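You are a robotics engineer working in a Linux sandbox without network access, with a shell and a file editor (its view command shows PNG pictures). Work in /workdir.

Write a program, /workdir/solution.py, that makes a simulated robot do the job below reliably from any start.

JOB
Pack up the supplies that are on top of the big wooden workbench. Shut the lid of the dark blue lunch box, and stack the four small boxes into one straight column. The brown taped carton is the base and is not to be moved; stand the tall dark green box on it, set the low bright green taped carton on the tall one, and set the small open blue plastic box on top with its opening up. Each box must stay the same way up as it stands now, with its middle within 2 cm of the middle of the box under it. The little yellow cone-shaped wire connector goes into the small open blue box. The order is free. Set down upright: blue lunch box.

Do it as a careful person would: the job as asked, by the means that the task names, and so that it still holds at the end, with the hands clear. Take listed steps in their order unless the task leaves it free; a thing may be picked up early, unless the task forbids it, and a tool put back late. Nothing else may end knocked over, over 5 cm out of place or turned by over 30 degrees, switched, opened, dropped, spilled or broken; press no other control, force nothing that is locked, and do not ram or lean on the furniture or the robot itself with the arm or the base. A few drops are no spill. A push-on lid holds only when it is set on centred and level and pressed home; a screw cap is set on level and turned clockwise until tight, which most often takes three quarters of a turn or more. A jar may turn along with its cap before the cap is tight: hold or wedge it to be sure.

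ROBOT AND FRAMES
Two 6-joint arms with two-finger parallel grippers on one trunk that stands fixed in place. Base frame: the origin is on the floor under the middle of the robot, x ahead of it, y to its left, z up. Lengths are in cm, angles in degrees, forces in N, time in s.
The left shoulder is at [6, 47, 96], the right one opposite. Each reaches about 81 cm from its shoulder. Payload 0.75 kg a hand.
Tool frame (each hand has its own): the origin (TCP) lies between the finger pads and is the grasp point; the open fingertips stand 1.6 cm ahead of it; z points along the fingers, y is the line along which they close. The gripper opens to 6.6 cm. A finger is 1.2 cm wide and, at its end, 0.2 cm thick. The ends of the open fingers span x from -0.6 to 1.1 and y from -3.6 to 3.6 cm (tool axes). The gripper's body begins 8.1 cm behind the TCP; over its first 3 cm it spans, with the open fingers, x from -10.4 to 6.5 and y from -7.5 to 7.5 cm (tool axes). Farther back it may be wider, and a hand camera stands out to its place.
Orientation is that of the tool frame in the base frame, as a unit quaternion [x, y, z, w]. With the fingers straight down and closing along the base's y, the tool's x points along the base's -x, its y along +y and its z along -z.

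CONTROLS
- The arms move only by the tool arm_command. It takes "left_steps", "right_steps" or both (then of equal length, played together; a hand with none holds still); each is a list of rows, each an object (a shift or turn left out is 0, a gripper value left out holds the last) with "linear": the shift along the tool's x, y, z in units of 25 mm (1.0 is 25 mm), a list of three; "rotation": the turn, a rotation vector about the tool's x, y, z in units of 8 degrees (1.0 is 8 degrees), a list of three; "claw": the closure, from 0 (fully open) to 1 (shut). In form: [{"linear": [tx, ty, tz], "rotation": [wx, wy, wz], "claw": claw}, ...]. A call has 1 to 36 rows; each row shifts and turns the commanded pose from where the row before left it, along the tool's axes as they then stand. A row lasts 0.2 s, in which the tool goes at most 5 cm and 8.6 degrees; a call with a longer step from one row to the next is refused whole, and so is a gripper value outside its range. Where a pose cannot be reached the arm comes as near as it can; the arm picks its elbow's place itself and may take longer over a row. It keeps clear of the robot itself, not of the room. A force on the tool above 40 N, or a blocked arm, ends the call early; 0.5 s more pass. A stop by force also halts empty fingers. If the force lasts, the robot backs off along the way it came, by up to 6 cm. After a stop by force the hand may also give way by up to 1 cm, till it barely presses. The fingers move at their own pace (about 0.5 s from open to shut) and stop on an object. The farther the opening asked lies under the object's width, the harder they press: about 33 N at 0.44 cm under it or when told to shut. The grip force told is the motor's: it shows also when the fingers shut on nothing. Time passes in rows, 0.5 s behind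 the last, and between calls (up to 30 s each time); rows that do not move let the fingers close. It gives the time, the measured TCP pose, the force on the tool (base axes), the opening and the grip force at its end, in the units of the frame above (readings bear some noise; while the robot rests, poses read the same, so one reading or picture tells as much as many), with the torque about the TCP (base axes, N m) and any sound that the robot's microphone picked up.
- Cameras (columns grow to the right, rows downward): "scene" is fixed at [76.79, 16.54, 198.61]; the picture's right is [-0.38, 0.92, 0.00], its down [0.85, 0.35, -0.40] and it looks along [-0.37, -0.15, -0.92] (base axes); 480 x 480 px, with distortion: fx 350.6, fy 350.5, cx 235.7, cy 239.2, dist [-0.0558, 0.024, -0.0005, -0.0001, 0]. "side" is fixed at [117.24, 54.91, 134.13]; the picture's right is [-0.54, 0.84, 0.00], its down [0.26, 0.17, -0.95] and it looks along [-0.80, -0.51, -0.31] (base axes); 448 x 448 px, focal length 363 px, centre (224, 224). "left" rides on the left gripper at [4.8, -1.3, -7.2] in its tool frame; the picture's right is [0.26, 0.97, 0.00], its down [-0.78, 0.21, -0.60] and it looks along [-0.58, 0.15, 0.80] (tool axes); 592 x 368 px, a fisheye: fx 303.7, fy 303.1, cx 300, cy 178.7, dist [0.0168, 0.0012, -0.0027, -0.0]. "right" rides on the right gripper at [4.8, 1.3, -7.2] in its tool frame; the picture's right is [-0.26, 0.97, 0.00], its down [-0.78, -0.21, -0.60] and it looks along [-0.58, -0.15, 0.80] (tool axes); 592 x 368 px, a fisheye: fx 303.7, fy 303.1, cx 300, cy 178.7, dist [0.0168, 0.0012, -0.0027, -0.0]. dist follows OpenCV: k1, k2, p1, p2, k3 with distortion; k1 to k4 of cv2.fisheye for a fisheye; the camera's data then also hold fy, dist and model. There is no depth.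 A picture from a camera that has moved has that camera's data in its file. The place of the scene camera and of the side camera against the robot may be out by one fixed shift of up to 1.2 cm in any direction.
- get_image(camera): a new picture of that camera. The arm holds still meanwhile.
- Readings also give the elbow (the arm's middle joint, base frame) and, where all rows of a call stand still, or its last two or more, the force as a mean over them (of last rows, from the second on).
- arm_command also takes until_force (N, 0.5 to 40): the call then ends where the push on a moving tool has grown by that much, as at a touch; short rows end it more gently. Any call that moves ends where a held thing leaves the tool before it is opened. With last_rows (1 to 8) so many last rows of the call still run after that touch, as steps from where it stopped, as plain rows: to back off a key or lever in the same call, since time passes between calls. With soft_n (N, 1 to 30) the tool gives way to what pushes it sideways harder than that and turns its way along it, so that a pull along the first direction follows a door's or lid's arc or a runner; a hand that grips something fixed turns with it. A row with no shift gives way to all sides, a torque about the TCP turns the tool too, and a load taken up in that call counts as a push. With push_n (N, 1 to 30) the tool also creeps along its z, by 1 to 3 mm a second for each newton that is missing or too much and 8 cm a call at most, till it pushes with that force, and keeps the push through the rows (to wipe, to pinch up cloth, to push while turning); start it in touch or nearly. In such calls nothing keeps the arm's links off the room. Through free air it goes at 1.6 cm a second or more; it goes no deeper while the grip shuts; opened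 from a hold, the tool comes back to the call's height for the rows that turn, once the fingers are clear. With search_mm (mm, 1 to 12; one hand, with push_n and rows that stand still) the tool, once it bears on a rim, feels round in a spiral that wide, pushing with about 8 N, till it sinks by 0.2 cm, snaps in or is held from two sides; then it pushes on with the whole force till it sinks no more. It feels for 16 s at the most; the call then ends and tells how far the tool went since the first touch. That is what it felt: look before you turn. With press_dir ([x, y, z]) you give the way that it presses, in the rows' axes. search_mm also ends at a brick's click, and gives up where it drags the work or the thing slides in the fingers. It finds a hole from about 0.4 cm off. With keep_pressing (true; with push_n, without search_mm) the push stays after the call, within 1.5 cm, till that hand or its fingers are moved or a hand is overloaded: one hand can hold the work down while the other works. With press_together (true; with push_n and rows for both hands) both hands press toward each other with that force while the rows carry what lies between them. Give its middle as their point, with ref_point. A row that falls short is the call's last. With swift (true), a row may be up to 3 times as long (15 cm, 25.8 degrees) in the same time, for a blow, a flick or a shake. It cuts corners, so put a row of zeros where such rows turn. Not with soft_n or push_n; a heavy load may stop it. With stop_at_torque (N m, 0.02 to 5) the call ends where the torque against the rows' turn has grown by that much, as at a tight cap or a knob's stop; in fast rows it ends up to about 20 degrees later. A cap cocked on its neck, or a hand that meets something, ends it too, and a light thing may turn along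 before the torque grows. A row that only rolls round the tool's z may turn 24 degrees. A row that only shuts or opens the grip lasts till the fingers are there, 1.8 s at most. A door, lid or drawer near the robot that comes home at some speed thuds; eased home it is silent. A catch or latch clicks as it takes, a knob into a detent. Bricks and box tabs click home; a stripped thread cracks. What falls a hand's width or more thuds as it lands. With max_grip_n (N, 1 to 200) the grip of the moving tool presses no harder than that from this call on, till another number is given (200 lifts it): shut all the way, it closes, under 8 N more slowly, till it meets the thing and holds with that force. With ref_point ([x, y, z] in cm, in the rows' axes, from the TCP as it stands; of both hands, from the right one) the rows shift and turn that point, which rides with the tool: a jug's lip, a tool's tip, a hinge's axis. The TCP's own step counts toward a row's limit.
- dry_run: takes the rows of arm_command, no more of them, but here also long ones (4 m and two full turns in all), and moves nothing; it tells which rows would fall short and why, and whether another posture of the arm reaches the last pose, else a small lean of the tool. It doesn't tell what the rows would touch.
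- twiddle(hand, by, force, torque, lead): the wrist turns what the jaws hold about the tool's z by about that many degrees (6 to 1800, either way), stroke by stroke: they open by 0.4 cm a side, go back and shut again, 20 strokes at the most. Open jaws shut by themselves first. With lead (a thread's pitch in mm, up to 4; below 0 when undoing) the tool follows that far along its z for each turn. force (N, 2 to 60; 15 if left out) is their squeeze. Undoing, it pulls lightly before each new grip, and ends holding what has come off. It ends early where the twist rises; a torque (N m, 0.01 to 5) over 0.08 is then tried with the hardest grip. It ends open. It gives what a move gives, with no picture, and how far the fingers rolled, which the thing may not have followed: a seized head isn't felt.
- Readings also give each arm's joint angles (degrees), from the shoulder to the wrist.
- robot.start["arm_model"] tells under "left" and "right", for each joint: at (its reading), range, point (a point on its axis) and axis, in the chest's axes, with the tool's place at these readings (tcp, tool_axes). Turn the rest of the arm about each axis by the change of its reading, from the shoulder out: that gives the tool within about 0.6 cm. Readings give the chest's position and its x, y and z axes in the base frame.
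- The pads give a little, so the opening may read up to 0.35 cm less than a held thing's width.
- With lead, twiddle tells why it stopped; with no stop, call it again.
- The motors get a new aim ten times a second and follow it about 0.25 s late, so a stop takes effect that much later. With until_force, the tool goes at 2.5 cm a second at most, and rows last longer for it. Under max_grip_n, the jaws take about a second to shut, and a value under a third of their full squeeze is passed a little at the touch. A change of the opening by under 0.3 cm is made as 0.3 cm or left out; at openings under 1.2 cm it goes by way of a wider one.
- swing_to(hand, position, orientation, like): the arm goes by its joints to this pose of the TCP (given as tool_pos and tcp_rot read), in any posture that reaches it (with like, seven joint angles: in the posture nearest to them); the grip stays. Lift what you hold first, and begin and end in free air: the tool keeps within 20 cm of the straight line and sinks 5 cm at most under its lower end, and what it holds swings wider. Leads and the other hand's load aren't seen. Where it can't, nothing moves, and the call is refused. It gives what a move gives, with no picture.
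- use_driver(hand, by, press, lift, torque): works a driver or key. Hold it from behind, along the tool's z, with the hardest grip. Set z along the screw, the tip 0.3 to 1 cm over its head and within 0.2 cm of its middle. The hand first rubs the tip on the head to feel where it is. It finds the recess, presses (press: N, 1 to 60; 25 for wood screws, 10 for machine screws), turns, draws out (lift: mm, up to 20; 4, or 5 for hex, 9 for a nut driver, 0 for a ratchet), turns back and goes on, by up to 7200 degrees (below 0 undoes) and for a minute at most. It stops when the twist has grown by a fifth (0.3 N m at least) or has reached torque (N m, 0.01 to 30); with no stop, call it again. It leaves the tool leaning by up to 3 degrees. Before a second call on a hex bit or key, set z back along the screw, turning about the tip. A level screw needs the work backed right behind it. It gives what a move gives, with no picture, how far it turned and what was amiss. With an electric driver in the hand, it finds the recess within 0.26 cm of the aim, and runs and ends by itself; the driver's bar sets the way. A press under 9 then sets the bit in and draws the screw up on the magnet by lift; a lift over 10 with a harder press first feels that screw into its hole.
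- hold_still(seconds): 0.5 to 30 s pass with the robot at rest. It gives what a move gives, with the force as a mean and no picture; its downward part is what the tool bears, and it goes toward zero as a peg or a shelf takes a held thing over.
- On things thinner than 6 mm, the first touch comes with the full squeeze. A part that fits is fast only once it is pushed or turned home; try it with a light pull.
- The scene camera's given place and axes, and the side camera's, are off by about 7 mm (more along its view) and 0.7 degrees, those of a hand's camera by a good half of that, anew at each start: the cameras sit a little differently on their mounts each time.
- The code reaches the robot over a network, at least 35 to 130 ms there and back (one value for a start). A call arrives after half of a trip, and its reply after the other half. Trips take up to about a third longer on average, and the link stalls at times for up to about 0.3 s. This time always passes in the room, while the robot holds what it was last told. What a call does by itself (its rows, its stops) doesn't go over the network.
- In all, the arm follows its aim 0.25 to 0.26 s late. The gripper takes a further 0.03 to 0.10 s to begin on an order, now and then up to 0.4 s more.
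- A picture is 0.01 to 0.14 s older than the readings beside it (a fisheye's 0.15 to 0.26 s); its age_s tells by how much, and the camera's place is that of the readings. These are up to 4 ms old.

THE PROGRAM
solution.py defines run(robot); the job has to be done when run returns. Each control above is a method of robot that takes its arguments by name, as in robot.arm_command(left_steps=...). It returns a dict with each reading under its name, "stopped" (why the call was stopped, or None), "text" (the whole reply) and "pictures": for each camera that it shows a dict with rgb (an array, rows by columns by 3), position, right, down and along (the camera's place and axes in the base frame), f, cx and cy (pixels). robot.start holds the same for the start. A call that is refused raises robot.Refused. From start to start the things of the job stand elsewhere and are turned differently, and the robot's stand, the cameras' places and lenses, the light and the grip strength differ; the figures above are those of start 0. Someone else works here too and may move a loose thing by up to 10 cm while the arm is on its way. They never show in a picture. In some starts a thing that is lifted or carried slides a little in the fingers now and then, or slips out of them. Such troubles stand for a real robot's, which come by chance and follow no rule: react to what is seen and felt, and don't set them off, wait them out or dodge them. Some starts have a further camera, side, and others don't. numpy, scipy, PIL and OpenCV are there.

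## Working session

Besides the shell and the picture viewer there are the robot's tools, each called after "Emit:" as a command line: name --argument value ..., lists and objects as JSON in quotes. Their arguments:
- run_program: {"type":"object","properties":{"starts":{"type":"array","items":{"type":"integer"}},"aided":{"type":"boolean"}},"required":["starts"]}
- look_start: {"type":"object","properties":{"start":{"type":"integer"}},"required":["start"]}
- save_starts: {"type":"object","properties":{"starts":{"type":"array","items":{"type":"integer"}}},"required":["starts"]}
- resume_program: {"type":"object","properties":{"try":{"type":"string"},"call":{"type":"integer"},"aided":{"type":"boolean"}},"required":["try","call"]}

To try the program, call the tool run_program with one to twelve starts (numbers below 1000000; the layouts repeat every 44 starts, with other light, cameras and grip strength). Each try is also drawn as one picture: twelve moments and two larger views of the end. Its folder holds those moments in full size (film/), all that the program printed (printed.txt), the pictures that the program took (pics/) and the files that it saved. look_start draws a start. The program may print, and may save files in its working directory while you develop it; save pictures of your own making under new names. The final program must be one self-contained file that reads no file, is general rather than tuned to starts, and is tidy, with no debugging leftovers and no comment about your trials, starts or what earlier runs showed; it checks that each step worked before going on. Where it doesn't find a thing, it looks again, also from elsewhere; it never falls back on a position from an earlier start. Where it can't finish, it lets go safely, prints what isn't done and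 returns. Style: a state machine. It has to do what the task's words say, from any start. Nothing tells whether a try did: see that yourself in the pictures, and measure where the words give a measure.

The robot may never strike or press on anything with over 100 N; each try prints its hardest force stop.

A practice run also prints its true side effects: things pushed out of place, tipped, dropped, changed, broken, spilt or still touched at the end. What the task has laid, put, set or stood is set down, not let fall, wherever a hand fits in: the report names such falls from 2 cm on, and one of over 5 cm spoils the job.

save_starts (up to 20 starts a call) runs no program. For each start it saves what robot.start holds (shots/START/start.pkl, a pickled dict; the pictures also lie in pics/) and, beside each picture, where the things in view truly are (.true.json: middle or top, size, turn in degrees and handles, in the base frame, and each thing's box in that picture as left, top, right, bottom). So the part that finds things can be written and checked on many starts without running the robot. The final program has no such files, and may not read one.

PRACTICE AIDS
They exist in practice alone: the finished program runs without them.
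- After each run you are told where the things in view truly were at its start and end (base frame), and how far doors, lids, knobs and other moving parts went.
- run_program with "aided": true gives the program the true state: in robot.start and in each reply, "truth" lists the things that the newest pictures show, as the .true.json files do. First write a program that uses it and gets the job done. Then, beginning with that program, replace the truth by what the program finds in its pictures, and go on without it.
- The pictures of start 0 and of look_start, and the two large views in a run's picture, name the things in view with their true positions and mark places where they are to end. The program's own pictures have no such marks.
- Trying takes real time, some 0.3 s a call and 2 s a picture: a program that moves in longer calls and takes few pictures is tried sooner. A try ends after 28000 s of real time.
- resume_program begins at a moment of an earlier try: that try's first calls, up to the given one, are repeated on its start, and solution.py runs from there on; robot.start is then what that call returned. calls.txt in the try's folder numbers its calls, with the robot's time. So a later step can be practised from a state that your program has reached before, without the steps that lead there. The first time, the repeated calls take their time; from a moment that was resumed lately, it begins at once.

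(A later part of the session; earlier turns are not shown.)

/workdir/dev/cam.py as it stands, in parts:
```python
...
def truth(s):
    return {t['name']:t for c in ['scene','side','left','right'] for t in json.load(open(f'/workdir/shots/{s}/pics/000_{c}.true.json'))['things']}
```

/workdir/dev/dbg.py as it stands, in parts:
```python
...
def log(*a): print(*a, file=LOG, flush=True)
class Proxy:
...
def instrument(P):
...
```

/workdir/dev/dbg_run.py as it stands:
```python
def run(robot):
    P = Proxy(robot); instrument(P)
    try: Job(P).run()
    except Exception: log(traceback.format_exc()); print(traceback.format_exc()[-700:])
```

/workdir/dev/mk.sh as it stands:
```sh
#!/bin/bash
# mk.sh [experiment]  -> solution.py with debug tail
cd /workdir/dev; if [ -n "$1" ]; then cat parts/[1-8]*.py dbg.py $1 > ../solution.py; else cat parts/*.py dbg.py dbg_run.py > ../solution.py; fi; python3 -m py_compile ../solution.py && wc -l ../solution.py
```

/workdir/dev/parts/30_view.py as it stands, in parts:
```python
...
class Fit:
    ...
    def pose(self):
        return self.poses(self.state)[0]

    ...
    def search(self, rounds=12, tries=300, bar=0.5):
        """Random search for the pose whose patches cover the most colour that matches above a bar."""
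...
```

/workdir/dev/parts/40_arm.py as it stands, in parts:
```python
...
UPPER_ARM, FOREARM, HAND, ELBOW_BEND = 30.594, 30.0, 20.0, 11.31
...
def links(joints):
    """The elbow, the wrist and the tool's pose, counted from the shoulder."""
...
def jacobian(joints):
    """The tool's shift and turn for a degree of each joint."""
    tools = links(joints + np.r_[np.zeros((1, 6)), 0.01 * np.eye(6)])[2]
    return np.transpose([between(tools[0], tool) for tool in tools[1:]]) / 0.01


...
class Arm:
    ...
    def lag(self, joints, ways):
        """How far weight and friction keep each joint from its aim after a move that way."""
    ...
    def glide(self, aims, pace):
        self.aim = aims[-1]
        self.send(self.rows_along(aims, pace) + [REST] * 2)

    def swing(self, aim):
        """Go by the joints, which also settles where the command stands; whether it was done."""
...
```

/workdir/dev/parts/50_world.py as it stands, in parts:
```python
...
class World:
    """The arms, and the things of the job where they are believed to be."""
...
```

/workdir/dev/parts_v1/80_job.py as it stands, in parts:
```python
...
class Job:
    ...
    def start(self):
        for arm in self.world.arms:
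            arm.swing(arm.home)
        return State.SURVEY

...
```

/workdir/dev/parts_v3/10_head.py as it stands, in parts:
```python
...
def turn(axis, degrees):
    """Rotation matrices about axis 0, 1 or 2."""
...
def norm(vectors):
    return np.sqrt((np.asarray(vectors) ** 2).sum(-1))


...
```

```bash
cd /workdir/runs; sed 's/stopped.*40 N.*/STOP40/' 028_start41/log.txt | cut -c1-200 | head -90; grep -c . 028_start41/log.txt; cat 028_start41/printed.txt | tail -5; grep -n "^def run" -A22 028_start41/solution.py | tail -30
```

```text
  #1 t617 l swing_to [ 54.29  -1.31 102.99] q [ 59  47  53 -83  55  91] F [  8 -13  -4] w 5.86 22.0   
  #2 t620 l 12 [ 54.33  -1.51 106.06] q [ 59  46  47 -76  57  81] F [  8 -12 -17] w 5.86 21.8   
    follow miss [ 0.04 -0.2  -1.93  0.91  1.7   0.17] dq [-0.03  1.36  0.02 -1.14  0.21  0.28] moved [ 0.  -1.6 -6.5 -5.3  1.3  9.5]
  #3 t621 l swing_to [ 54.12  -1.71 105.99] q [ 59  46  47 -76  57  83] F [-1  3 -5] w 5.86 22.2  STOP40
!!!! the left arm STOP40
  #4 t622 l swing_to [ 54.17  -1.63 105.86] q [ 59  46  47 -76  57  83] F [  8 -12  -5] w 5.86 22.1   
  #5 t623 l swing_to [ 54.41  -1.55 107.24] q [ 59  46  45 -76  57  81] F [ -9  14 -11] w 5.86 21.8   
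  #6 t624 l swing_to [ 54.31  -1.52 106.  ] q [ 59  46  47 -76  57  81] F [ 4 -8  3] w 5.86 22.0   
  #7 t624 l swing_to [ 54.2   -1.56 105.76] q [ 59  46  47 -76  57  81] F [  7 -12  -3] w 5.86 21.5   
== hop 1.5 [-0.13 -0.05 -0.3   0.11  0.34 -0.14] [ 0.02 -0.02 -0.14 -0.64 -0.   -0.2 ]
  #8 t625 l swing_to [ 54.53  -1.8  109.41] q [ 59  47  42 -75  57  80] F [ -8  13 -12] w 5.86 21.7   
  #9 t626 l swing_to [ 54.87  -1.89 106.38] q [ 58  48  43 -75  57  79] F [ 2 -5  2] w 5.86 22.0   
  #10 t627 l swing_to [ 54.88  -1.88 106.19] q [ 58  48  43 -75  57  79] F [ 5 -9 -2] w 5.86 21.8   
== hop 1.5 [ 0.06  0.13  0.13  0.07 -0.1  -0.32] [ 0.11 -0.3  -0.06 -0.3  -0.02 -0.  ]
  #11 t628 l swing_to [ 54.73  -2.15 107.34] q [ 59  48  42 -76  57  79] F [ 12 -17 -15] w 5.86 21.9   
  #12 t630 l swing_to [ 54.71  -2.12 107.41] q [ 59  48  42 -76  57  80] F [ 12 -19 -10] w 5.86 21.8   
  #13 t631 l swing_to [ 54.55  -1.94 106.56] q [ 59  48  44 -75  57  80] F [-16  27  -8] w 5.86 21.6  STOP40
!!!! the left arm STOP40
  #14 t632 l swing_to [ 54.54  -1.94 106.68] q [ 59  48  43 -75  57  80] F [  9 -14  -2] w 5.86 22.0   
  #15 t633 l swing_to [ 54.35  -2.08 106.47] q [ 59  48  44 -76  57  82] F [-11  20  -8] w 5.86 21.6  STOP40
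!!!! the left arm STOP40
  #16 t634 l swing_to [ 54.41  -2.04 106.43] q [ 59  48  44 -76  57  83] F [  8 -14  -4] w 5.86 22.1   
  #17 t634 l swing_to [ 54.52  -2.07 107.24] q [ 59  48  43 -76  57  82] F [ 12 -21 -16] w 5.86 22.3   
  #18 t635 l swing_to [ 54.62  -2.02 107.63] q [ 59  48  43 -77  57  82] F [  2  -5 -14] w 5.86 21.5   
  #19 t636 l swing_to [ 54.36  -1.58 105.01] q [ 59  47  47 -76  57  82] F [ 19 -34  -6] w 5.86 22.0   
== hop 1.5 [ 0.03 -0.07 -1.05 -0.03  0.6   0.15] [ 0.01  0.59  0.53  0.   -0.15 -0.97]
  #20 t638 l swing_to [ 54.2   -1.79 105.43] q [ 59  47  47 -77  57  84] F [-1  1 -4] w 5.86 22.1  STOP40
!!!! the left arm STOP40
  #21 t638 l swing_to [ 54.21  -1.77 105.31] q [ 59  47  47 -77  57  84] F [  7 -10  -6] w 5.86 21.8   
  #22 t639 l swing_to [ 54.4   -1.96 107.12] q [ 59  47  44 -76  57  82] F [ 12 -20 -18] w 5.88 22.4   
  #23 t640 l swing_to [ 54.49  -1.92 107.91] q [ 59  47  43 -76  57  82] F [  7 -12  -9] w 5.86 21.9   
  #24 t641 l swing_to [ 54.4   -1.6  105.65] q [ 59  47  47 -77  57  81] F [ 20 -34  -4] w 5.86 21.7   
== hop 3 [ 0.07 -0.09 -0.41  0.25 -0.22 -0.05] [-0.    0.49 -0.07  0.39 -0.05 -0.24]
  #25 t642 l swing_to [ 54.71  -1.94 110.03] q [ 59  47  40 -75  57  80] F [ -2   4 -13] w 5.86 21.9   
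  #26 t643 l swing_to [ 54.87  -2.04 106.38] q [ 59  49  42 -75  57  79] F [ 2 -3  2] w 5.86 22.0   
  #27 t644 l swing_to [ 54.86  -1.98 105.92] q [ 59  49  43 -75  57  79] F [ 15 -22  -3] w 5.86 21.8   
== hop 3 [ 0.04  0.03 -0.14  0.14 -0.09 -0.17] [ 0.03  0.1  -0.73 -0.3   0.07  0.14]
  #28 t645 l swing_to [ 54.9   -2.15 107.36] q [ 59  49  41 -75  57  80] F [ 5 -6  1] w 5.86 22.0  STOP40
!!!! the left arm STOP40
  #29 t646 l swing_to [ 54.88  -2.18 107.24] q [ 59  49  41 -75  57  80] F [ 11 -18  -5] w 5.86 21.2   
  #30 t647 l swing_to [ 54.64  -2.37 107.  ] q [ 59  49  42 -76  57  83] F [ -4   8 -10] w 5.86 21.3  STOP40
!!!! the left arm STOP40
  #31 t648 l swing_to [ 54.7   -2.34 107.13] q [ 59  49  42 -76  57  83] F [ 15 -24  -4] w 5.86 21.7   
  #32 t650 l swing_to [ 54.72  -2.43 108.83] q [ 59  49  39 -76  57  82] F [ 6 -8  1] w 5.86 22.1  STOP40
!!!! the left arm STOP40
45
2043-LOG = open('log.txt', 'w')
2044-def log(*a): print(*a, file=LOG, flush=True)
2045-class Proxy:
2046-    def __init__(s, robot): s.r = robot; s.start = robot.start; s.Refused = robot.Refused; s.n = 0; s.calls = [('start', {}, robot.start)]; s.truth = {}; s.seen(robot.start); s.pic = 0
2047-    def seen(s, o):
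2048-        for t in o.get('truth', []) or []:
2049-            if t['centre'][0] < 78 or t['name'] != 'wire connector': s.truth[t['name']] = t
2050-    def __getattr__(s, n):
2051-        def f(**k):
2052-            o = getattr(s.r, n)(**k); s.n += 1; s.seen(o)
2053-            if n != 'get_image':
2054-                h = k.get('hand') or ('left' if 'left_steps' in k else 'right')
2055-                extra = [l for l in o['text'].split('\n') if not l.startswith(('stops so far', 'stopped in', 'left_', 'right_', 'chest', 'time_s', 'left joints', 'right joints', 'truth'))]
2056-                log('  #%d t%.0f %s %s' % (s.n, o['time_s'], h[0], len(k.get(h + '_steps', [])) or n), np.array(o[h + '_tool_pos']), 'q', np.delete(o[h + '_joint angles'], 2).round().astype(int),
--
2134:def run(robot):
2135-    robot.start['pictures'] = {c: robot.get_image(camera=c)['pictures'][c] for c in ('left', 'right')}
2136-    P = Proxy(robot); instrument(P)
2137-    try:
2138-        w = World(P); arm = max(w.arms, key=lambda a: a.pose[0, 3]); arm.load = w.tall_box; arm.grip = np.eye(4)
2139-        arm.swing(arm.joints - arm.lag(arm.joints, 0)); arm.slide(shifted(arm.pose, 5 * Z), within=2); p0 = arm.pose
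2140-        way = (arm.shoulder - p0[:3, 3]) * [1, 1, 0]; way /= norm(way)
2141-        for over in (1.5, 3):
2142-            for goal in (shifted(p0, 4 * way), p0, shifted(p0, -0.7 * way), p0, shifted(p0, 4 * way), p0):
2143-                try:
2144-                    if not arm.aim_known: arm.swing(arm.joints - arm.lag(arm.joints, 0))
2145-                    miss = hop(arm, arm.line(goal)[-1], over)
2146-                    log('== hop', over, between(goal, arm.pose), miss)
2147-                except Trouble: pass
2148-    except Exception: log(traceback.format_exc())
```

```bash
cd /workdir/dev; cp -r parts parts_v4; cat > x9.py <<'EOF'
def run(robot):
    robot.start['pictures'] = {c: robot.get_image(camera=c)['pictures'][c] for c in ('left', 'right')}
    P = Proxy(robot); instrument(P)
    try:
        w = World(P); arm = max(w.arms, key=lambda a: a.pose[0, 3]); arm.load = w.tall_box; arm.grip = np.eye(4)
        old = arm.read
        def read(reply):
            old(reply); J = jacobian(arm.joints); J = np.r_[J[:3] / 100 * 180 / np.pi, J[3:]]
            W = np.r_[reply[arm.side + '_ft_force'], reply[arm.side + '_moment']]
            log('== q', arm.joints, 'q-aim', arm.joints - arm.aim, 'tau', J.T @ W, 'F%.0f' % norm(W[:3]), 'z', P.truth['screw box']['centre'][2])
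        arm.read = read
        arm.swing(arm.joints - arm.lag(arm.joints, 0))
        e = np.eye(6)
        moves = [-.4 * e[1] - .3 * e[2]] * 10 + [-.5 * e[1]] * 6 + [.5 * e[1]] * 9 + [.4 * e[2]] * 12 + [.5 * e[1]] * 3 + [-.4 * e[2]] * 8 + [-.5 * e[1]] * 12
        for d in moves:
            try:
                if not arm.aim_known: arm.swing(arm.joints - arm.lag(arm.joints, 0))
                arm.glide(np.array([arm.aim, arm.aim + d]), 0.5)
            except Trouble: pass
    except Exception: log(traceback.format_exc())
EOF
./mk.sh x9.py; sed -n 168,174p ../runs/031_start12/calls.txt
```

```text
2180 ../solution.py
168 325.6 s swing_to
169 326.5 s swing_to
170 327.6 s arm_command
171 329.3 s arm_command
172 332.8 s arm_command
173 335.0 s arm_command
174 336.5 s swing_to
```

Emit:
resume_program --try "031_start12" --call 171 --aided true

```text
start 12: the program ran to its end; ended at 438 s after 65 calls; force stops 4, the hardest at 40 N; side effects: screw box is still touched; picture: runs/032_start12/film.png
truly, at the start (base frame, cm): lunch box lid middle [47.8, -34.0, 101.0], turned to 105.0 degrees (shut 0.0, open 105.0); screw box middle [71.5, -13.7, 97.5], turned 0.0 degrees; box of cabinet screws middle [61.6, 0.8, 93.0], turned -29.0 degrees; box of brads middle [53.2, 15.8, 92.0], turned 0.0 degrees; wall box middle [63.9, 38.4, 93.5], turned 0.0 degrees; wire connector middle [58.2, 23.8, 91.2], turned -174.0 degrees; lunch box middle [59.0, -34.0, 92.1], turned 90.0 degrees
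truly, at the end (base frame, cm): lunch box lid middle [59.0, -34.0, 96.7], turned to -0.0 degrees (shut 0.0, open 105.0); screw box middle [71.6, -13.4, 97.7], turned -1.0 degrees; box of cabinet screws middle [61.6, 0.8, 93.0], turned -29.0 degrees; box of brads middle [53.2, 15.8, 92.0], turned 0.0 degrees; wall box middle [63.9, 38.4, 93.5], turned 0.0 degrees; wire connector middle [66.5, 38.7, 91.6], turned 106.0 degrees; drilled drawer front middle [86.0, -17.0, 90.9], turned -90.0 degrees; lunch box middle [58.7, -34.0, 92.2], turned 90.0 degrees; junction box middle [87.0, 4.5, 93.1], turned -90.0 degrees; wire connector middle [87.0, 7.1, 97.3], turned -90.0 degrees; bar pull middle [99.4, -18.1, 90.5], turned -90.0 degrees; hanging cleat first screw middle [84.2, -43.0, 95.1], slid to 0.0 (shut 0.0, open 1.8); hanging cleat middle [84.0, -50.0, 91.9], turned -92.0 degrees; drywall patch middle [87.0, 22.0, 90.6], turned -85.0 degrees; screwdriver middle [110.0, -29.9, 91.3], turned -86.0 degrees
truly, parts that move: lunch box lid turns from 0 (shut) to 105 (open) degrees: 105 at the start, -0 to 105 on the way, -0 at the end; hanging cleat first screw slides from 0 (shut) to 18 (open) mm: 0 at the start, 0 to 0 on the way, 0 at the end
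```

```bash
cd /workdir/runs; sed 's/stopped.*40 N.*/STOP40/' 032_start12/log.txt | grep -v "^  #" | cut -c1-200
```

```text
== q [ 37.4   47.31  55.19 -87.66  36.51  93.28] q-aim [-0.07  2.69  0.54  0.13 -0.1  -0.13] tau [ 0.28  3.78  1.39  0.28 -0.94  0.03] F8 z 97.5
== q [ 37.42  47.31  55.06 -87.26  36.6   93.23] q-aim [-0.05  3.08  0.71  0.53 -0.01 -0.18] tau [ 0.28  5.66  3.85  0.88 -0.02 -0.13] F8 z 97.5
== q [ 37.43  47.28  54.89 -86.73  36.59  92.85] q-aim [-0.05  3.46  0.84  1.06 -0.02 -0.56] tau [-1.04  6.81  5.23  1.26  0.44 -0.08] F12 z 97.6
== q [ 37.45  47.22  54.6  -86.68  36.66  92.87] q-aim [-0.02  3.8   0.86  1.11  0.05 -0.54] tau [-0.21  8.04  5.53  1.48 -0.06  0.03] F12 z 97.9
== q [ 37.46  47.14  54.1  -86.47  36.73  92.67] q-aim [-0.01  4.12  0.65  1.31  0.12 -0.74] tau [-0.39  8.98  5.93  1.43  0.08 -0.11] F13 z 98.4
== q [ 37.46  47.04  53.92 -86.71  36.7   92.91] q-aim [-0.01  4.41  0.77  1.08  0.09 -0.5 ] tau [-0.11  9.69  6.    1.58 -0.4   0.01] F14 z 98.7
== q [ 37.45  46.95  53.86 -87.35  36.63  93.57] q-aim [-0.02  4.73  1.02  0.44  0.02  0.16] tau [ 1.19 10.71  5.06  1.26 -1.85 -0.08] F19 z 99.0
== q [ 37.47  46.95  53.63 -87.07  36.73  93.24] q-aim [-0.    5.13  1.09  0.72  0.12 -0.17] tau [ 1.5  12.02  5.91  1.5  -1.82 -0.08] F20 z 99.1
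== q [ 37.45  46.78  53.32 -87.    36.71  93.13] q-aim [-0.02  5.36  1.08  0.79  0.1  -0.28] tau [ 1.59 12.14  6.14  1.74 -1.71  0.05] F20 z 99.6
== q [ 37.43  46.71  52.39 -86.35  36.68  92.39] q-aim [-0.04  5.69  0.44  1.44  0.07 -1.02] tau [ 1.47 13.34  6.74  1.8  -1.79 -0.  ] F22 z 100.3
== q [ 37.45  46.7   52.02 -86.58  36.74  92.62] q-aim [-0.02  6.08  0.38  1.21  0.13 -0.79] tau [ 1.8  13.79  6.9   1.72 -1.95 -0.11] F23 z 100.7
== q [ 37.43  46.6   52.05 -86.89  36.66  93.21] q-aim [-0.04  6.47  0.41  0.9   0.05 -0.2 ] tau [ 1.39  0.65 -0.81 -0.32 -1.2  -0.14] F10 z 100.8
!!!! the right arm STOP40
== q [ 37.44  46.64  52.06 -85.8   36.72  92.46] q-aim [-0.04  2.79  0.48  1.08  0.06 -0.76] tau [-1.46  4.29  3.84  0.87  0.95 -0.11] F11 z 100.5
== q [ 37.45  46.62  52.04 -86.25  36.75  93.36] q-aim [-0.03  3.27  0.46  0.64  0.1   0.15] tau [ 0.84  5.54  2.15  0.58 -1.38 -0.03] F12 z 100.7
== q [ 37.47  46.54  52.09 -85.87  36.78  92.88] q-aim [-0.01  3.69  0.51  1.02  0.12 -0.34] tau [ 3.17  7.32  0.99  0.41 -3.56  0.03] F29 z 100.6
== q [ 37.49  46.41  52.24 -86.16  36.79  93.2 ] q-aim [ 0.01  4.06  0.66  0.73  0.13 -0.02] tau [ 3.11  8.97  1.93  0.68 -3.6   0.06] F30 z 100.8
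== q [ 37.48  46.34  52.19 -85.83  36.78  92.54] q-aim [ 0.    4.49  0.6   1.06  0.12 -0.67] tau [ 1.94  9.47  4.49  1.15 -1.73 -0.08] F17 z 100.8
== q [ 37.48  46.33  52.11 -86.19  36.78  93.52] q-aim [0.   4.98 0.52 0.7  0.12 0.3 ] tau [ 1.28  1.26 -0.15 -0.13 -0.96 -0.13] F8 z 101.0
!!!! the right arm STOP40
== q [ 37.48  46.3   52.19 -85.04  36.72  92.69] q-aim [-0.05  2.72  0.55  1.15 -0.05 -0.83] tau [-1.62  4.68  4.28  0.98  1.14 -0.09] F12 z 100.7
== q [ 37.51  46.29  52.2  -85.63  36.82  93.67] q-aim [-0.02  2.21  0.57  0.56  0.05  0.16] tau [ 1.57  2.52  0.36  0.26 -1.47  0.08] F10 z 100.8
== q [ 37.52  46.3   52.22 -85.65  36.85  93.55] q-aim [-0.01  1.71  0.58  0.54  0.07  0.03] tau [-0.13  1.93  1.05  0.2  -0.36 -0.08] F3 z 100.8
== q [ 37.54  46.32  52.18 -85.73  36.83  93.67] q-aim [0.01 1.24 0.55 0.46 0.05 0.16] tau [-2.68 -0.36  2.59  0.62  2.33 -0.03] F21 z 100.8
== q [ 37.55  46.64  52.18 -85.49  36.9   93.42] q-aim [ 0.03  1.06  0.54  0.7   0.12 -0.09] tau [-1.06 -0.49  0.85  0.31  0.94  0.05] F9 z 100.4
== q [ 37.52  47.31  52.14 -85.28  36.87  93.4 ] q-aim [-0.01  1.23  0.5   0.91  0.09 -0.12] tau [-2.07  0.48  2.04  0.5   1.68 -0.02] F13 z 99.5
== q [ 37.48  47.69  52.13 -85.19  36.77  92.99] q-aim [-0.05  1.11  0.49  1.   -0.01 -0.52] tau [-1.84  0.25  2.6   0.57  1.93 -0.07] F19 z 99.0
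== q [ 37.5   48.21  52.06 -85.38  36.85  93.43] q-aim [-0.03  1.13  0.43  0.81  0.08 -0.09] tau [-0.97  0.04  1.7   0.34  1.3  -0.08] F13 z 98.4
== q [ 37.54  48.84  52.01 -85.28  36.94  93.14] q-aim [ 0.02  1.26  0.37  0.91  0.16 -0.37] tau [-0.93 -0.19  0.67  0.08  0.8  -0.01] F6 z 97.6
== q [ 37.56  48.83  52.11 -85.56  36.9   93.48] q-aim [ 0.03  0.75  0.47  0.63  0.12 -0.03] tau [ 0.4  -1.39 -1.51 -0.2  -0.51  0.11] F6 z 97.6
== q [ 37.63  48.79  52.3  -86.11  36.89  93.54] q-aim [0.1  0.71 0.27 0.08 0.11 0.02] tau [ 0.66 -1.87 -1.47 -0.22 -0.41  0.1 ] F4 z 97.6
== q [ 37.64  48.78  52.38 -86.25  36.8   93.45] q-aim [ 0.11  0.7  -0.05 -0.07  0.03 -0.07] tau [ 2.09 -2.33 -3.02 -0.54 -1.24  0.13] F13 z 97.6
== q [ 37.64  48.82  52.32 -86.11  36.59  92.9 ] q-aim [ 0.12  0.73 -0.52  0.07 -0.19 -0.61] tau [ 0.24 -2.64 -1.66 -0.48 -0.18 -0.  ] F4 z 97.6
== q [ 37.68  48.77  52.36 -85.92  36.6   92.33] q-aim [ 0.15  0.69 -0.87  0.27 -0.18 -1.18] tau [ 1.83 -2.65 -4.02 -1.16 -2.01 -0.01] F18 z 97.6
== q [ 37.7   48.19  53.58 -87.11  36.6   93.82] q-aim [ 0.17  0.11 -0.05 -0.92 -0.18  0.3 ] tau [ 2.94 -4.61 -6.76 -1.63 -3.21  0.11] F30 z 97.6
== q [ 37.68  48.14  53.69 -87.16  36.54  93.8 ] q-aim [ 0.15  0.06 -0.34 -0.97 -0.23  0.28] tau [ 2.69 -4.52 -6.21 -1.54 -2.65  0.07] F26 z 97.6
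== q [ 37.73  48.06  53.76 -87.02  36.51  93.31] q-aim [ 0.2  -0.02 -0.67 -0.83 -0.27 -0.21] tau [ 2.48 -4.73 -5.88 -1.51 -2.33  0.07] F22 z 97.5
== q [ 37.74  47.66  54.5  -87.3   36.47  93.56] q-aim [ 0.21 -0.42 -0.34 -1.11 -0.31  0.04] tau [ 3.56 -5.67 -7.52 -1.94 -3.04  0.07] F30 z 97.5
== q [ 37.76  47.61  54.59 -87.4   36.54  93.61] q-aim [ 0.23 -0.47 -0.65 -1.21 -0.24  0.09] tau [ 0.87 -6.74 -6.23 -1.74 -1.61 -0.05] F17 z 97.5
== q [ 37.77  47.18  55.37 -87.76  36.31  93.66] q-aim [ 0.24 -0.9  -0.26 -1.57 -0.47  0.14] tau [ 1.75 -7.   -6.45 -1.88 -1.6  -0.11] F17 z 97.5
== q [ 37.8   47.19  55.33 -87.57  36.46  93.44] q-aim [ 0.28 -0.89 -0.71 -1.38 -0.32 -0.08] tau [ 3.74 -7.4  -8.05 -2.31 -2.95 -0.1 ] F26 z 97.5
== q [ 37.79  46.91  55.86 -88.02  36.35  94.02] q-aim [ 0.26 -1.17 -0.58 -1.83 -0.43  0.5 ] tau [ 3.1  -9.13 -9.7  -2.42 -3.05  0.09] F31 z 97.5
== q [ 37.85  46.8   55.97 -87.58  36.41  93.26] q-aim [ 0.32 -1.78 -0.47 -1.4  -0.37 -0.26] tau [  1.2  -10.71  -7.72  -2.1   -0.75  -0.04] F17 z 97.5
== q [ 37.87  46.83  55.93 -87.6   36.48  93.33] q-aim [ 0.34 -2.25 -0.51 -1.41 -0.3  -0.18] tau [  0.19 -12.9   -8.28  -2.05   0.2    0.07] F18 z 97.5
== q [ 37.85  46.83  56.05 -88.07  36.41  93.73] q-aim [ 0.32 -2.75 -0.38 -1.88 -0.36  0.21] tau [  0.94 -13.23  -7.61  -2.17   0.65  -0.13] F19 z 97.5
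== q [ 37.84  46.9   55.66 -86.9   36.46  92.52] q-aim [ 0.31 -2.68 -0.38 -0.71 -0.32 -1.  ] tau [ -0.87 -12.8   -5.11  -1.65   2.19  -0.15] F27 z 97.5
== q [ 37.9   47.13  55.23 -86.58  36.68  92.17] q-aim [ 0.38 -2.45 -0.4  -0.4  -0.09 -1.35] tau [ -1.09 -13.14  -4.58  -1.49   2.83  -0.15] F32 z 97.5
== q [ 37.96  47.3   55.09 -87.01  36.9   92.55] q-aim [ 0.43 -2.28 -0.15 -0.82  0.12 -0.96] tau [  0.27 -12.71  -5.38  -1.5    1.58  -0.08] F25 z 97.5
== q [ 37.97  47.57  54.69 -87.13  37.04  92.67] q-aim [ 0.44 -2.01 -0.14 -0.95  0.26 -0.85] tau [ -0.3  -11.87  -5.09  -1.39   2.18  -0.1 ] F23 z 97.5
== q [ 37.94  47.67  54.44 -86.76  37.02  92.27] q-aim [ 0.42 -1.91  0.01 -0.58  0.24 -1.24] tau [ -0.39 -10.95  -3.55  -1.24   2.95  -0.18] F28 z 97.5
== q [ 37.93  47.89  54.11 -86.79  36.99  92.24] q-aim [ 0.41 -1.69  0.08 -0.6   0.21 -1.27] tau [  0.23 -10.42  -4.23  -1.34   2.1   -0.26] F22 z 97.5
== q [ 37.89  48.13  53.93 -87.5   36.89  92.89] q-aim [ 0.36 -1.45  0.29 -1.31  0.11 -0.62] tau [ 0.76 -9.64 -4.81 -1.39  1.22 -0.24] F16 z 97.5
== q [ 37.87  48.23  53.61 -86.91  36.91  92.25] q-aim [ 0.34 -1.35  0.37 -0.73  0.14 -1.27] tau [-0.62 -8.3  -2.01 -0.94  2.88 -0.32] F26 z 97.5
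== q [ 37.84  48.31  53.4  -86.69  36.84  92.04] q-aim [ 0.32 -0.77  0.16 -0.5   0.07 -1.48] tau [ 0.84 -8.   -3.54 -1.18  1.46 -0.27] F15 z 97.5
== q [ 37.76  48.3   53.4  -86.75  36.72  92.55] q-aim [ 0.23 -0.28  0.17 -0.56 -0.05 -0.97] tau [ 2.52 -5.86 -4.24 -1.2  -0.47 -0.25] F11 z 97.5
== q [ 37.78  48.34  53.35 -86.75  36.8   92.46] q-aim [ 0.25  0.26  0.11 -0.56  0.03 -1.05] tau [ 1.51 -3.03 -1.9  -0.96  0.03 -0.36] F5 z 97.5
== q [ 37.71  48.28  53.25 -86.04  36.66  91.88] q-aim [ 0.18  0.7   0.02  0.15 -0.12 -1.63] tau [ 0.85 -2.61 -0.69 -0.5   0.76 -0.3 ] F8 z 97.5
== q [ 37.72  48.3   53.18 -85.89  36.77  91.91] q-aim [ 0.19  1.22 -0.06  0.3  -0.01 -1.61] tau [-0.13 -0.73  0.56 -0.18  0.89 -0.19] F8 z 97.5
== q [ 37.63  48.2   53.3  -85.89  36.68  92.53] q-aim [ 0.1   1.62  0.06  0.3  -0.1  -0.98] tau [ 3.13 -0.02 -2.07 -0.53 -2.   -0.05] F16 z 97.6
== q [ 37.6   48.11  53.39 -85.76  36.75  92.67] q-aim [ 0.08  2.03  0.16  0.42 -0.03 -0.84] tau [ 2.62  1.11 -1.35 -0.26 -2.31 -0.05] F16 z 97.6
== q [ 37.55  47.96  53.63 -85.8   36.59  92.98] q-aim [ 0.02  2.38  0.39  0.39 -0.19 -0.54] tau [ 4.84  3.34 -1.63 -0.37 -3.33 -0.05] F28 z 97.6
== q [ 37.55  48.    53.55 -85.73  36.74  93.16] q-aim [ 0.02  2.91  0.32  0.46 -0.04 -0.35] tau [ 2.28  4.63  0.3  -0.06 -2.59 -0.09] F20 z 97.6
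== q [ 37.48  47.84  53.74 -85.65  36.62  93.17] q-aim [-0.05  3.26  0.5   0.54 -0.15 -0.34] tau [ 2.59  5.91  1.7   0.44 -1.82 -0.08] F17 z 97.6
== q [ 37.48  47.8   53.82 -85.73  36.71  93.44] q-aim [-0.05  3.71  0.58  0.46 -0.07 -0.07] tau [ 3.6   7.04  0.56  0.37 -3.5   0.11] F30 z 97.6
== q [ 37.43  47.67  53.95 -85.59  36.62  93.39] q-aim [-0.09  4.09  0.72  0.6  -0.16 -0.13] tau [ 2.64  8.85  2.49  0.58 -2.82 -0.11] F25 z 97.7
```

```bash
cd /workdir/runs; for d in 0{17,23,29,31}_*; do grep -A4 "'max_grip_n': 25" $d/log.txt | awk -v d=$d '/max_grip/{n++; if(n>2)exit; printf "\n%s ", d; sub(/.* q \[/,"q ["); sub(/F.*/,""); printf "%s", $0} /^  #/&&!/max_grip/&&!/ q \[.* q /{ if (match($0,/F \[[^]]*\]/)) printf " %s", substr($0,RSTART,RLENGTH)} /follow miss/{match($0,/dq \[[^]]*\]/); a=substr($0,RSTART+4,RLENGTH-5); split(a,x," "); match($0,/moved \[[^]]*\]/); b=substr($0,RSTART+7,RLENGTH-8); split(b,y," "); printf " dq1 %s dq2 %s of (%s %s);", x[2], x[3], y[2], y[3]}'; done; echo
```

```text
017_start0 q [  49   14  114 -109   50  126]  F [ 0  2 -7] dq1 -0.34 dq2 0.2 of (-2.8 -1.6);
017_start26 q [ 40  40  70 -92  38 108]  F [-1  0 -9] dq1 -0.58 dq2 -0.24 of (-1.7 -1.8);
017_start28 q [  48   17  108 -104   48  129]  F [  2   3 -14] dq1 0.05 dq2 0.01 of (-2.5 -1.6);
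017_start28 q [  49   16  110 -105   50  130]  F [  0   3 -14] dq1 -0.08 dq2 0.43 of (-2.7 -1.6);
017_start7 q [  34   26   95 -111   34  128]  F [  0   2 -14] dq1 0.17 dq2 0.12 of (-2.3 -1.5);
023_start20 q [ 44  40  64 -73  45  87]  F [  1   1 -13] dq1 -0.28 dq2 0.42 of (-1.3 -2.5); F [-12  -9  -4]
023_start20 q [ 45  39  68 -88  45 101]  F [  3   2 -13] dq1 -0.04 dq2 0.21 of (-1.5 -2.1); F [ 4  5 -9]
023_start36 q [ 46  40  65 -89  40  98]  F [  1   0 -12] dq1 -0.2 dq2 0.21 of (-1.5 -2.1); F [  1   4 -10]
023_start36 q [ 46  39  69 -90  39 100]  F [  2   0 -14] dq1 0.03 dq2 0.12 of (-1.6 -1.9); F [  2   3 -11]
023_start41 q [ 39  46  58 -86  35  96]  F [ 12   9 -16] dq1 1.25 dq2 0.02 of (-1.4 -2.1); F [ 14  11 -18] dq1 1.12 dq2 -0.15 of (-1.2 -0.2);
023_start41 q [ 50  50  51 -80  51  93]  F [ 12  14 -13] dq1 0.89 dq2 -0.22 of (-1.2 -2.5); F [-4 -6 -3]
023_start5 q [ 53  42  64 -86  50 104]  F [  1   3 -12] dq1 0.06 dq2 -0.27 of (-1.6 -1.9); F [ 5  9 -7]
023_start5 q [ 53  42  65 -86  49 104]  F [  1   0 -13] dq1 -0.34 dq2 0.52 of (-1.6 -2.); F [-10 -15  -2]
029_start11 q [ 53  28  91 -98  50 117]  F [  0   0 -13] dq1 0.12 dq2 -0.11 of (-2.2 -1.6); F [  0   4 -10]
029_start19 q [ 24  15 113  46 -32 -35]  F [  4   5 -12] dq1 -0.23 dq2 0.27 of (-2.7 -1.5); F [-12  -3  -2]
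029_start29 q [ 54  44  62 -84  52  99]  F [  3   3 -11] dq1 0.05 dq2 0.05 of (-1.5 -2.); F [18 21 -8]
029_start4 q [ 42  42  57 -65  42  76]  F [ 9  8 -8] dq1 -0.3 dq2 0.31 of (-0.9 -3.); F [  0   2 -13]
029_start4 q [  28   12  103  114   28 -124]  F [  2  -1 -13] dq1 -0.34 dq2 0.37 of (-1.8 -2.3); F [17 10 -5]
029_start49 q [ 55  40  69 -87  53 107]  F [  2   3 -13] dq1 0.06 dq2 0.11 of (-1.7 -1.9); F [15 21 -2]
029_start85 q [ 40  47  57 -85  36  96]  F [ 10   9 -17] dq1 0.91 dq2 0.77 of (-1.4 -2.2); F [ 11   8 -14] dq1 0.73 dq2 -0.41 of (-0.9 -1.);
029_start85 q [ 59  49  53 -86  55  94]  F [  6  -9 -16] dq1 1.22 dq2 -0.05 of (-1.3 -2.3); F [ 12 -19 -16] dq1 0.96 dq2 -0.18 of (-1.1 -0.2);
031_start1 q [ 45  47  55 -87  44  91]  F [ 10  10 -17] dq1 0.99 dq2 0.63 of (-1.3 -2.3); F [  8   7 -17] dq1 0.88 dq2 -0.78 of (-0.9 -0.8);
031_start1 q [ 44  46  58 -89  40  92]  F [  9   8 -18] dq1 1.27 dq2 0.21 of (-1.4 -2.1); F [ 12  10 -18] dq1 1.09 dq2 -0.26 of (-1.2 -0.4);
031_start11 q [ 53  28  92 -98  49 117]  F [ -2   0 -13] dq1 -0.25 dq2 -0.25 of (-2.2 -1.6); F [ -9 -10  -2]
031_start12 q [ 37  48  55 -88  36  93]  F [  8   6 -16] dq1 1.18 dq2 -0.1 of (-1.3 -2.2); F [ 17  12 -15] dq1 1. dq2 -0.46 of (-1.1 -0.1);
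031_start12 q [ 37  48  55 -88  36  94]  F [ 14  10 -15] dq1 1.05 dq2 0.05 of (-1.3 -2.2); F [ 13  10 -15] dq1 0.94 dq2 -0.25 of (-1. -0.3);
031_start13 q [ 53  36  77 -92  50 109]  F [  1   2 -13] dq1 0.03 dq2 0.27 of (-1.8 -1.8); F [  2   2 -12]
031_start2 q [  30   27   89 -101   30  117]  F [  2   2 -13] dq1 -0.22 dq2 0.16 of (-1.9 -1.7); F [2 3 2]
031_start6 q [ 38   2 122 -96  37 119]  F [  1   2 -14] dq1 -0.26 dq2 0.3 of (-2.6 -2.1); F [ 1  4 -8]
031_start8 q [  46   18  105 -103   43  124]  F [  1   2 -14] dq1 -0.18 dq2 0.38 of (-2.4 -1.7); F [  2   4 -10]
031_start9 q [ 57  28  90 -93  53 115]  F [  1   3 -13] dq1 -0.06 dq2 0.09 of (-2.2 -1.6); F [-11  -9   2]
```

```bash
cd /workdir/dev; cat vis.py; cat > k4.py <<'EOF'
from vis import *
import re,glob
rows=[]
for f in sorted(glob.glob('/workdir/runs/0*/log.txt')):
    if not any(k in f for k in ('017_','023_','029_','031_')): continue
    q=None
    for l in open(f):
        m=re.match(r'  #(\d+) t\d+ (.) \S+ \[(.*?)\] q \[(.*?)\] F \[(.*?)\] w (\S+) (\S+)',l)
        if m: q=np.array(m[4].split(),float); w=float(m[6]); g=float(m[7]); side=m[2]; n=m[1]; F=m[5]; pos=np.array(m[3].split(),float)
        m=re.search(r'follow miss .* dq \[(.*?)\] moved \[(.*?)\]',l)
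        if m and q is not None and 5.78<w<5.95 and g>20:
            dq=np.array(m[1].split(),float); mv=np.array(m[2].split(),float)
            if mv[1]<-0.4:
                if side=='l': q=q*[-1,1,1,-1,1,-1]
                e,wr,t=links(q); u=turn(2,q[0])@X
                tq=0.79*.227*np.sin(np.radians(q[1]+5))+.737*(e+(wr-e)*.62)@u/100+.75*(wr+t[:3,2]*11)@u/100
                ld=(wr+t[:3,2]*22)@u/100
                lever=np.sin(np.radians([q[1]+ELBOW_BEND,q[1]+q[2]]))@[1,.6]+.35*norm(t[:2,3])/30
                rows.append((tq+.35*ld,lever,f.split('/')[3],n,q[1],q[2],mv[1],dq[1],F))
for r in sorted(rows)[-75:]: print('%.3f %.3f %s #%s q %.0f %.0f moved %.1f miss %.2f F %s'%r)
EOF
python3 k4.py
```

```text
import sys,glob,pickle,json,time
exec(''.join(open(f).read() for f in sorted(glob.glob('/workdir/dev/parts/[1-8]*.py'))))
from cam import truth,tile,pose,fk
SHAPES={'screw box':plain_box((8.5,6,15),Paint.GLOSSY_DARK,.2),'wall box':plain_box((9.5,5.7,7),Paint.GLOSSY_BLUE,.25,.27),
 'box of brads':taped_carton((9,5,4),Paint.GREEN,Paint.GREEN_SIDE,2.45,1.83),'box of cabinet screws':taped_carton((11,7,6),Paint.BROWN,Paint.BROWN_SIDE,2.42,2.75)}
def tp(t): return pose_of(t['centre'],turn(2,t['yaw']))
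def drawfit(im,f,sc=1,off=(0,0),col=(255,0,255)):
    rel=f.relative(f.state); eye=inverse(rel)[:3,3]
    for e in f.shape.edges:
        m,h=e.middle,e.half
        if max((eye-m)@a for a in e.faces)>0:
            uv=f.view.pixels(carry(rel,m+np.linspace(-1,1,9)[:,None]*h))
            if np.abs(uv).max()<3000: cv2.polylines(im,[(((uv-off+.5)*sc-.5)*8).astype(np.int32)],False,col,1,cv2.LINE_AA,3)
def crop(f,size=300,text=''):
    uv=f.view.pixels(carry(f.relative(f.state),f.shape.points)); H,W=f.view.rgb.shape[:2]; uv=np.clip(uv,0,[W,H])
    lo,hi=uv.min(0),uv.max(0); h=int((hi-lo).max()*.62+5); c=((lo+hi)/2).astype(int)
    im=cv2.copyMakeBorder(f.view.rgb.astype(np.uint8),400,400,400,400,0)[c[1]-h+400:c[1]+h+400,c[0]-h+400:c[0]+h+400]
    im=cv2.resize(im,(size,size),interpolation=cv2.INTER_CUBIC); drawfit(im,f,size/(2*h),c-h)
    cv2.putText(im,text,(3,14),0,0.45,(255,255,255),3);cv2.putText(im,text,(3,14),0,0.45,(200,0,0),1); return im
def finger_mask(view,tool,w):
    for s in(-1,1):
        P=np.array([(.2+sx*(.5+.33*d),s*(w/2+o),1.6-d) for d in np.linspace(0,7.5,16) for sx in(-1,1) for o in(.13*d,.15+min(.42*d,3))])
        uv=view.pixels(carry(inverse(view.pose)@tool,P)).reshape(-1,4,2)
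        for a,b in zip(uv[:-1],uv[1:]): cv2.fillConvexPoly(view.open,cv2.convexHull(np.r_[a,b].astype(np.int32)),0)
    view.open=cv2.erode(view.open,np.ones((15,15)))
1.119 2.145 023_start20 #118 q 39 61 moved -1.3 miss -0.28 F   1   1 -13
1.119 2.164 023_start20 #493 q 41 51 moved -0.5 miss -0.05 F   2   2 -14
1.120 2.124 023_start20 #171 q 34 61 moved -1.5 miss -0.09 F 24 16 -6
1.123 2.158 023_start5 #162 q 41 62 moved -1.6 miss 0.06 F   1   3 -12
1.126 2.151 031_start12 #285 q 38 60 moved -1.2 miss -1.33 F   3   3 -12
1.127 2.152 023_start36 #148 q 39 64 moved -1.5 miss -0.20 F   1   0 -12
1.130 2.142 023_start20 #150 q 35 55 moved -0.5 miss -0.01 F   2   3 -13
1.131 2.142 023_start20 #180 q 35 58 moved -0.6 miss 0.10 F 26 18 -4
1.131 2.173 029_start29 #122 q 42 60 moved -1.5 miss 0.05 F   3   3 -11
1.131 2.151 023_start20 #271 q 36 57 moved -0.6 miss -0.13 F   2   2 -13
1.133 2.181 029_start85 #72 q 42 56 moved -2.6 miss -1.11 F 17 24 -6
1.143 2.157 029_start49 #256 q 35 58 moved -3.7 miss -0.02 F 13 24 -5
1.149 2.193 029_start4 #134 q 41 54 moved -0.9 miss -0.30 F  9  8 -8
1.150 2.211 023_start41 #235 q 44 52 moved -1.8 miss 0.03 F   4   4 -11
1.152 2.215 023_start41 #366 q 45 55 moved -1.4 miss -0.26 F   0  -1 -13
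1.161 2.232 023_start41 #324 q 46 51 moved -1.2 miss 0.62 F   8 -11 -17
1.163 2.237 023_start41 #327 q 46 50 moved -0.6 miss 0.54 F  16 -25 -15
1.165 2.237 023_start41 #316 q 47 54 moved -1.4 miss 0.85 F   5  -8 -16
1.167 2.241 023_start41 #317 q 47 53 moved -0.8 miss 0.73 F  11 -16 -15
1.169 2.239 023_start41 #234 q 46 53 moved -1.3 miss -0.18 F   2   2 -13
1.171 2.237 031_start1 #87 q 45 54 moved -1.2 miss 0.62 F  12  10 -18
1.173 2.220 031_start12 #838 q 42 60 moved -1.4 miss 1.18 F  19  14 -23
1.173 2.234 031_start1 #214 q 44 56 moved -1.2 miss 1.12 F   8   8 -16
1.174 2.236 031_start1 #160 q 44 55 moved -1.3 miss 1.08 F  18  17 -21
1.174 2.236 031_start1 #215 q 44 55 moved -1.1 miss 0.94 F  12   9 -15
1.174 2.230 031_start12 #483 q 43 56 moved -1.1 miss 0.89 F  13  11 -19
1.176 2.234 031_start12 #1070 q 43 50 moved -0.7 miss 0.56 F  11   8 -15
1.178 2.261 029_start85 #211 q 49 51 moved -1.3 miss 1.22 F   6  -9 -16
1.180 2.265 029_start85 #212 q 49 50 moved -1.1 miss 0.96 F  12 -19 -16
1.180 2.247 031_start1 #163 q 44 52 moved -0.6 miss 0.54 F  20  22 -14
1.187 2.257 031_start1 #131 q 46 56 moved -1.4 miss 1.27 F   9   8 -18
1.187 2.257 031_start1 #135 q 46 56 moved -1.1 miss 1.00 F  13  15 -20
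1.187 2.248 031_start12 #619 q 44 57 moved -1.3 miss 1.23 F  17  12 -20
1.188 2.263 031_start1 #59 q 47 54 moved -1.3 miss 0.99 F  10  10 -17
1.189 2.277 023_start41 #188 q 49 46 moved -1.0 miss 0.60 F  12  13 -15
1.189 2.261 031_start1 #132 q 46 55 moved -1.2 miss 1.09 F  12  10 -18
1.190 2.269 031_start1 #60 q 47 52 moved -0.9 miss 0.88 F   8   7 -17
1.192 2.262 029_start85 #49 q 46 56 moved -1.4 miss 0.91 F  10   9 -17
1.192 2.262 023_start41 #138 q 46 56 moved -1.1 miss 0.94 F  22  19 -16
1.192 2.262 023_start41 #133 q 46 56 moved -1.4 miss 1.25 F  12   9 -16
1.192 2.262 023_start41 #134 q 46 56 moved -1.2 miss 1.12 F  14  11 -18
1.193 2.281 023_start41 #179 q 49 48 moved -0.7 miss 0.64 F  11  15 -13
1.194 2.284 023_start41 #189 q 49 46 moved -0.6 miss 0.57 F  18  22 -14
1.195 2.268 029_start85 #50 q 46 54 moved -0.9 miss 0.73 F  11   8 -14
1.196 2.288 023_start41 #176 q 50 48 moved -1.2 miss 0.89 F  12  14 -13
1.196 2.272 031_start12 #198 q 46 52 moved -1.1 miss 0.91 F  17  12 -20
1.197 2.264 031_start12 #716 q 45 56 moved -1.3 miss 1.18 F  24  17 -20
1.200 2.278 031_start12 #199 q 46 50 moved -0.6 miss 0.64 F  15  12 -17
1.203 2.275 031_start12 #717 q 45 53 moved -1.0 miss 0.95 F  20  16 -21
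1.203 2.282 031_start12 #172 q 47 53 moved -1.3 miss 1.18 F   8   6 -16
1.203 2.276 031_start12 #682 q 46 56 moved -1.4 miss 1.20 F   9   4 -16
1.205 2.285 031_start12 #173 q 47 52 moved -1.1 miss 1.00 F  17  12 -15
1.205 2.286 031_start12 #254 q 47 52 moved -0.8 miss 0.69 F  28  19 -16
1.205 2.279 031_start12 #683 q 46 55 moved -1.2 miss 1.08 F  15   9 -16
1.205 2.279 031_start12 #690 q 46 55 moved -1.0 miss 0.92 F  12   7 -18
1.206 2.287 031_start12 #247 q 47 52 moved -1.0 miss 0.94 F  13  10 -15
1.210 2.286 031_start12 #808 q 46 54 moved -0.9 miss 0.76 F  20  14 -18
1.210 2.295 031_start12 #246 q 48 52 moved -1.3 miss 1.05 F  14  10 -15
1.212 2.296 031_start12 #354 q 48 52 moved -1.3 miss 0.91 F  10   8 -17
1.213 2.301 031_start12 #355 q 48 50 moved -0.9 miss 0.70 F  11   8 -18
1.215 2.294 031_start12 #799 q 47 54 moved -1.1 miss 1.06 F  14  11 -16
1.215 2.295 031_start12 #798 q 47 54 moved -1.4 miss 1.15 F  10   7 -16
1.216 2.296 031_start12 #1193 q 46 50 moved -1.0 miss 0.85 F  14   9 -18
1.228 2.317 031_start12 #945 q 48 49 moved -1.1 miss 1.01 F  18  14 -22
1.233 2.330 031_start12 #570 q 49 47 moved -0.8 miss 0.71 F -1 -1 -1
1.237 2.336 031_start12 #554 q 50 48 moved -1.2 miss 1.21 F   7   6 -16
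1.242 2.343 031_start12 #1036 q 50 42 moved -0.6 miss 0.50 F   8   6 -14
1.242 2.343 031_start12 #1035 q 50 43 moved -0.7 miss 0.69 F   7   4 -16
1.242 2.342 031_start12 #917 q 50 48 moved -1.0 miss 0.93 F  17  14 -19
1.243 2.342 031_start12 #916 q 50 48 moved -1.3 miss 1.08 F  10   7 -16
1.243 2.342 031_start12 #918 q 50 48 moved -0.9 miss 0.80 F  26  19 -18
1.252 2.363 031_start12 #449 q 52 42 moved -0.6 miss 0.57 F   8   4 -15
1.254 2.362 031_start12 #1162 q 51 43 moved -1.0 miss 1.02 F  11   6 -15
1.255 2.364 031_start12 #1163 q 51 42 moved -0.9 miss 0.86 F  23  13 -15
1.255 2.369 031_start12 #448 q 53 43 moved -1.0 miss 0.64 F  20  13 -13
```

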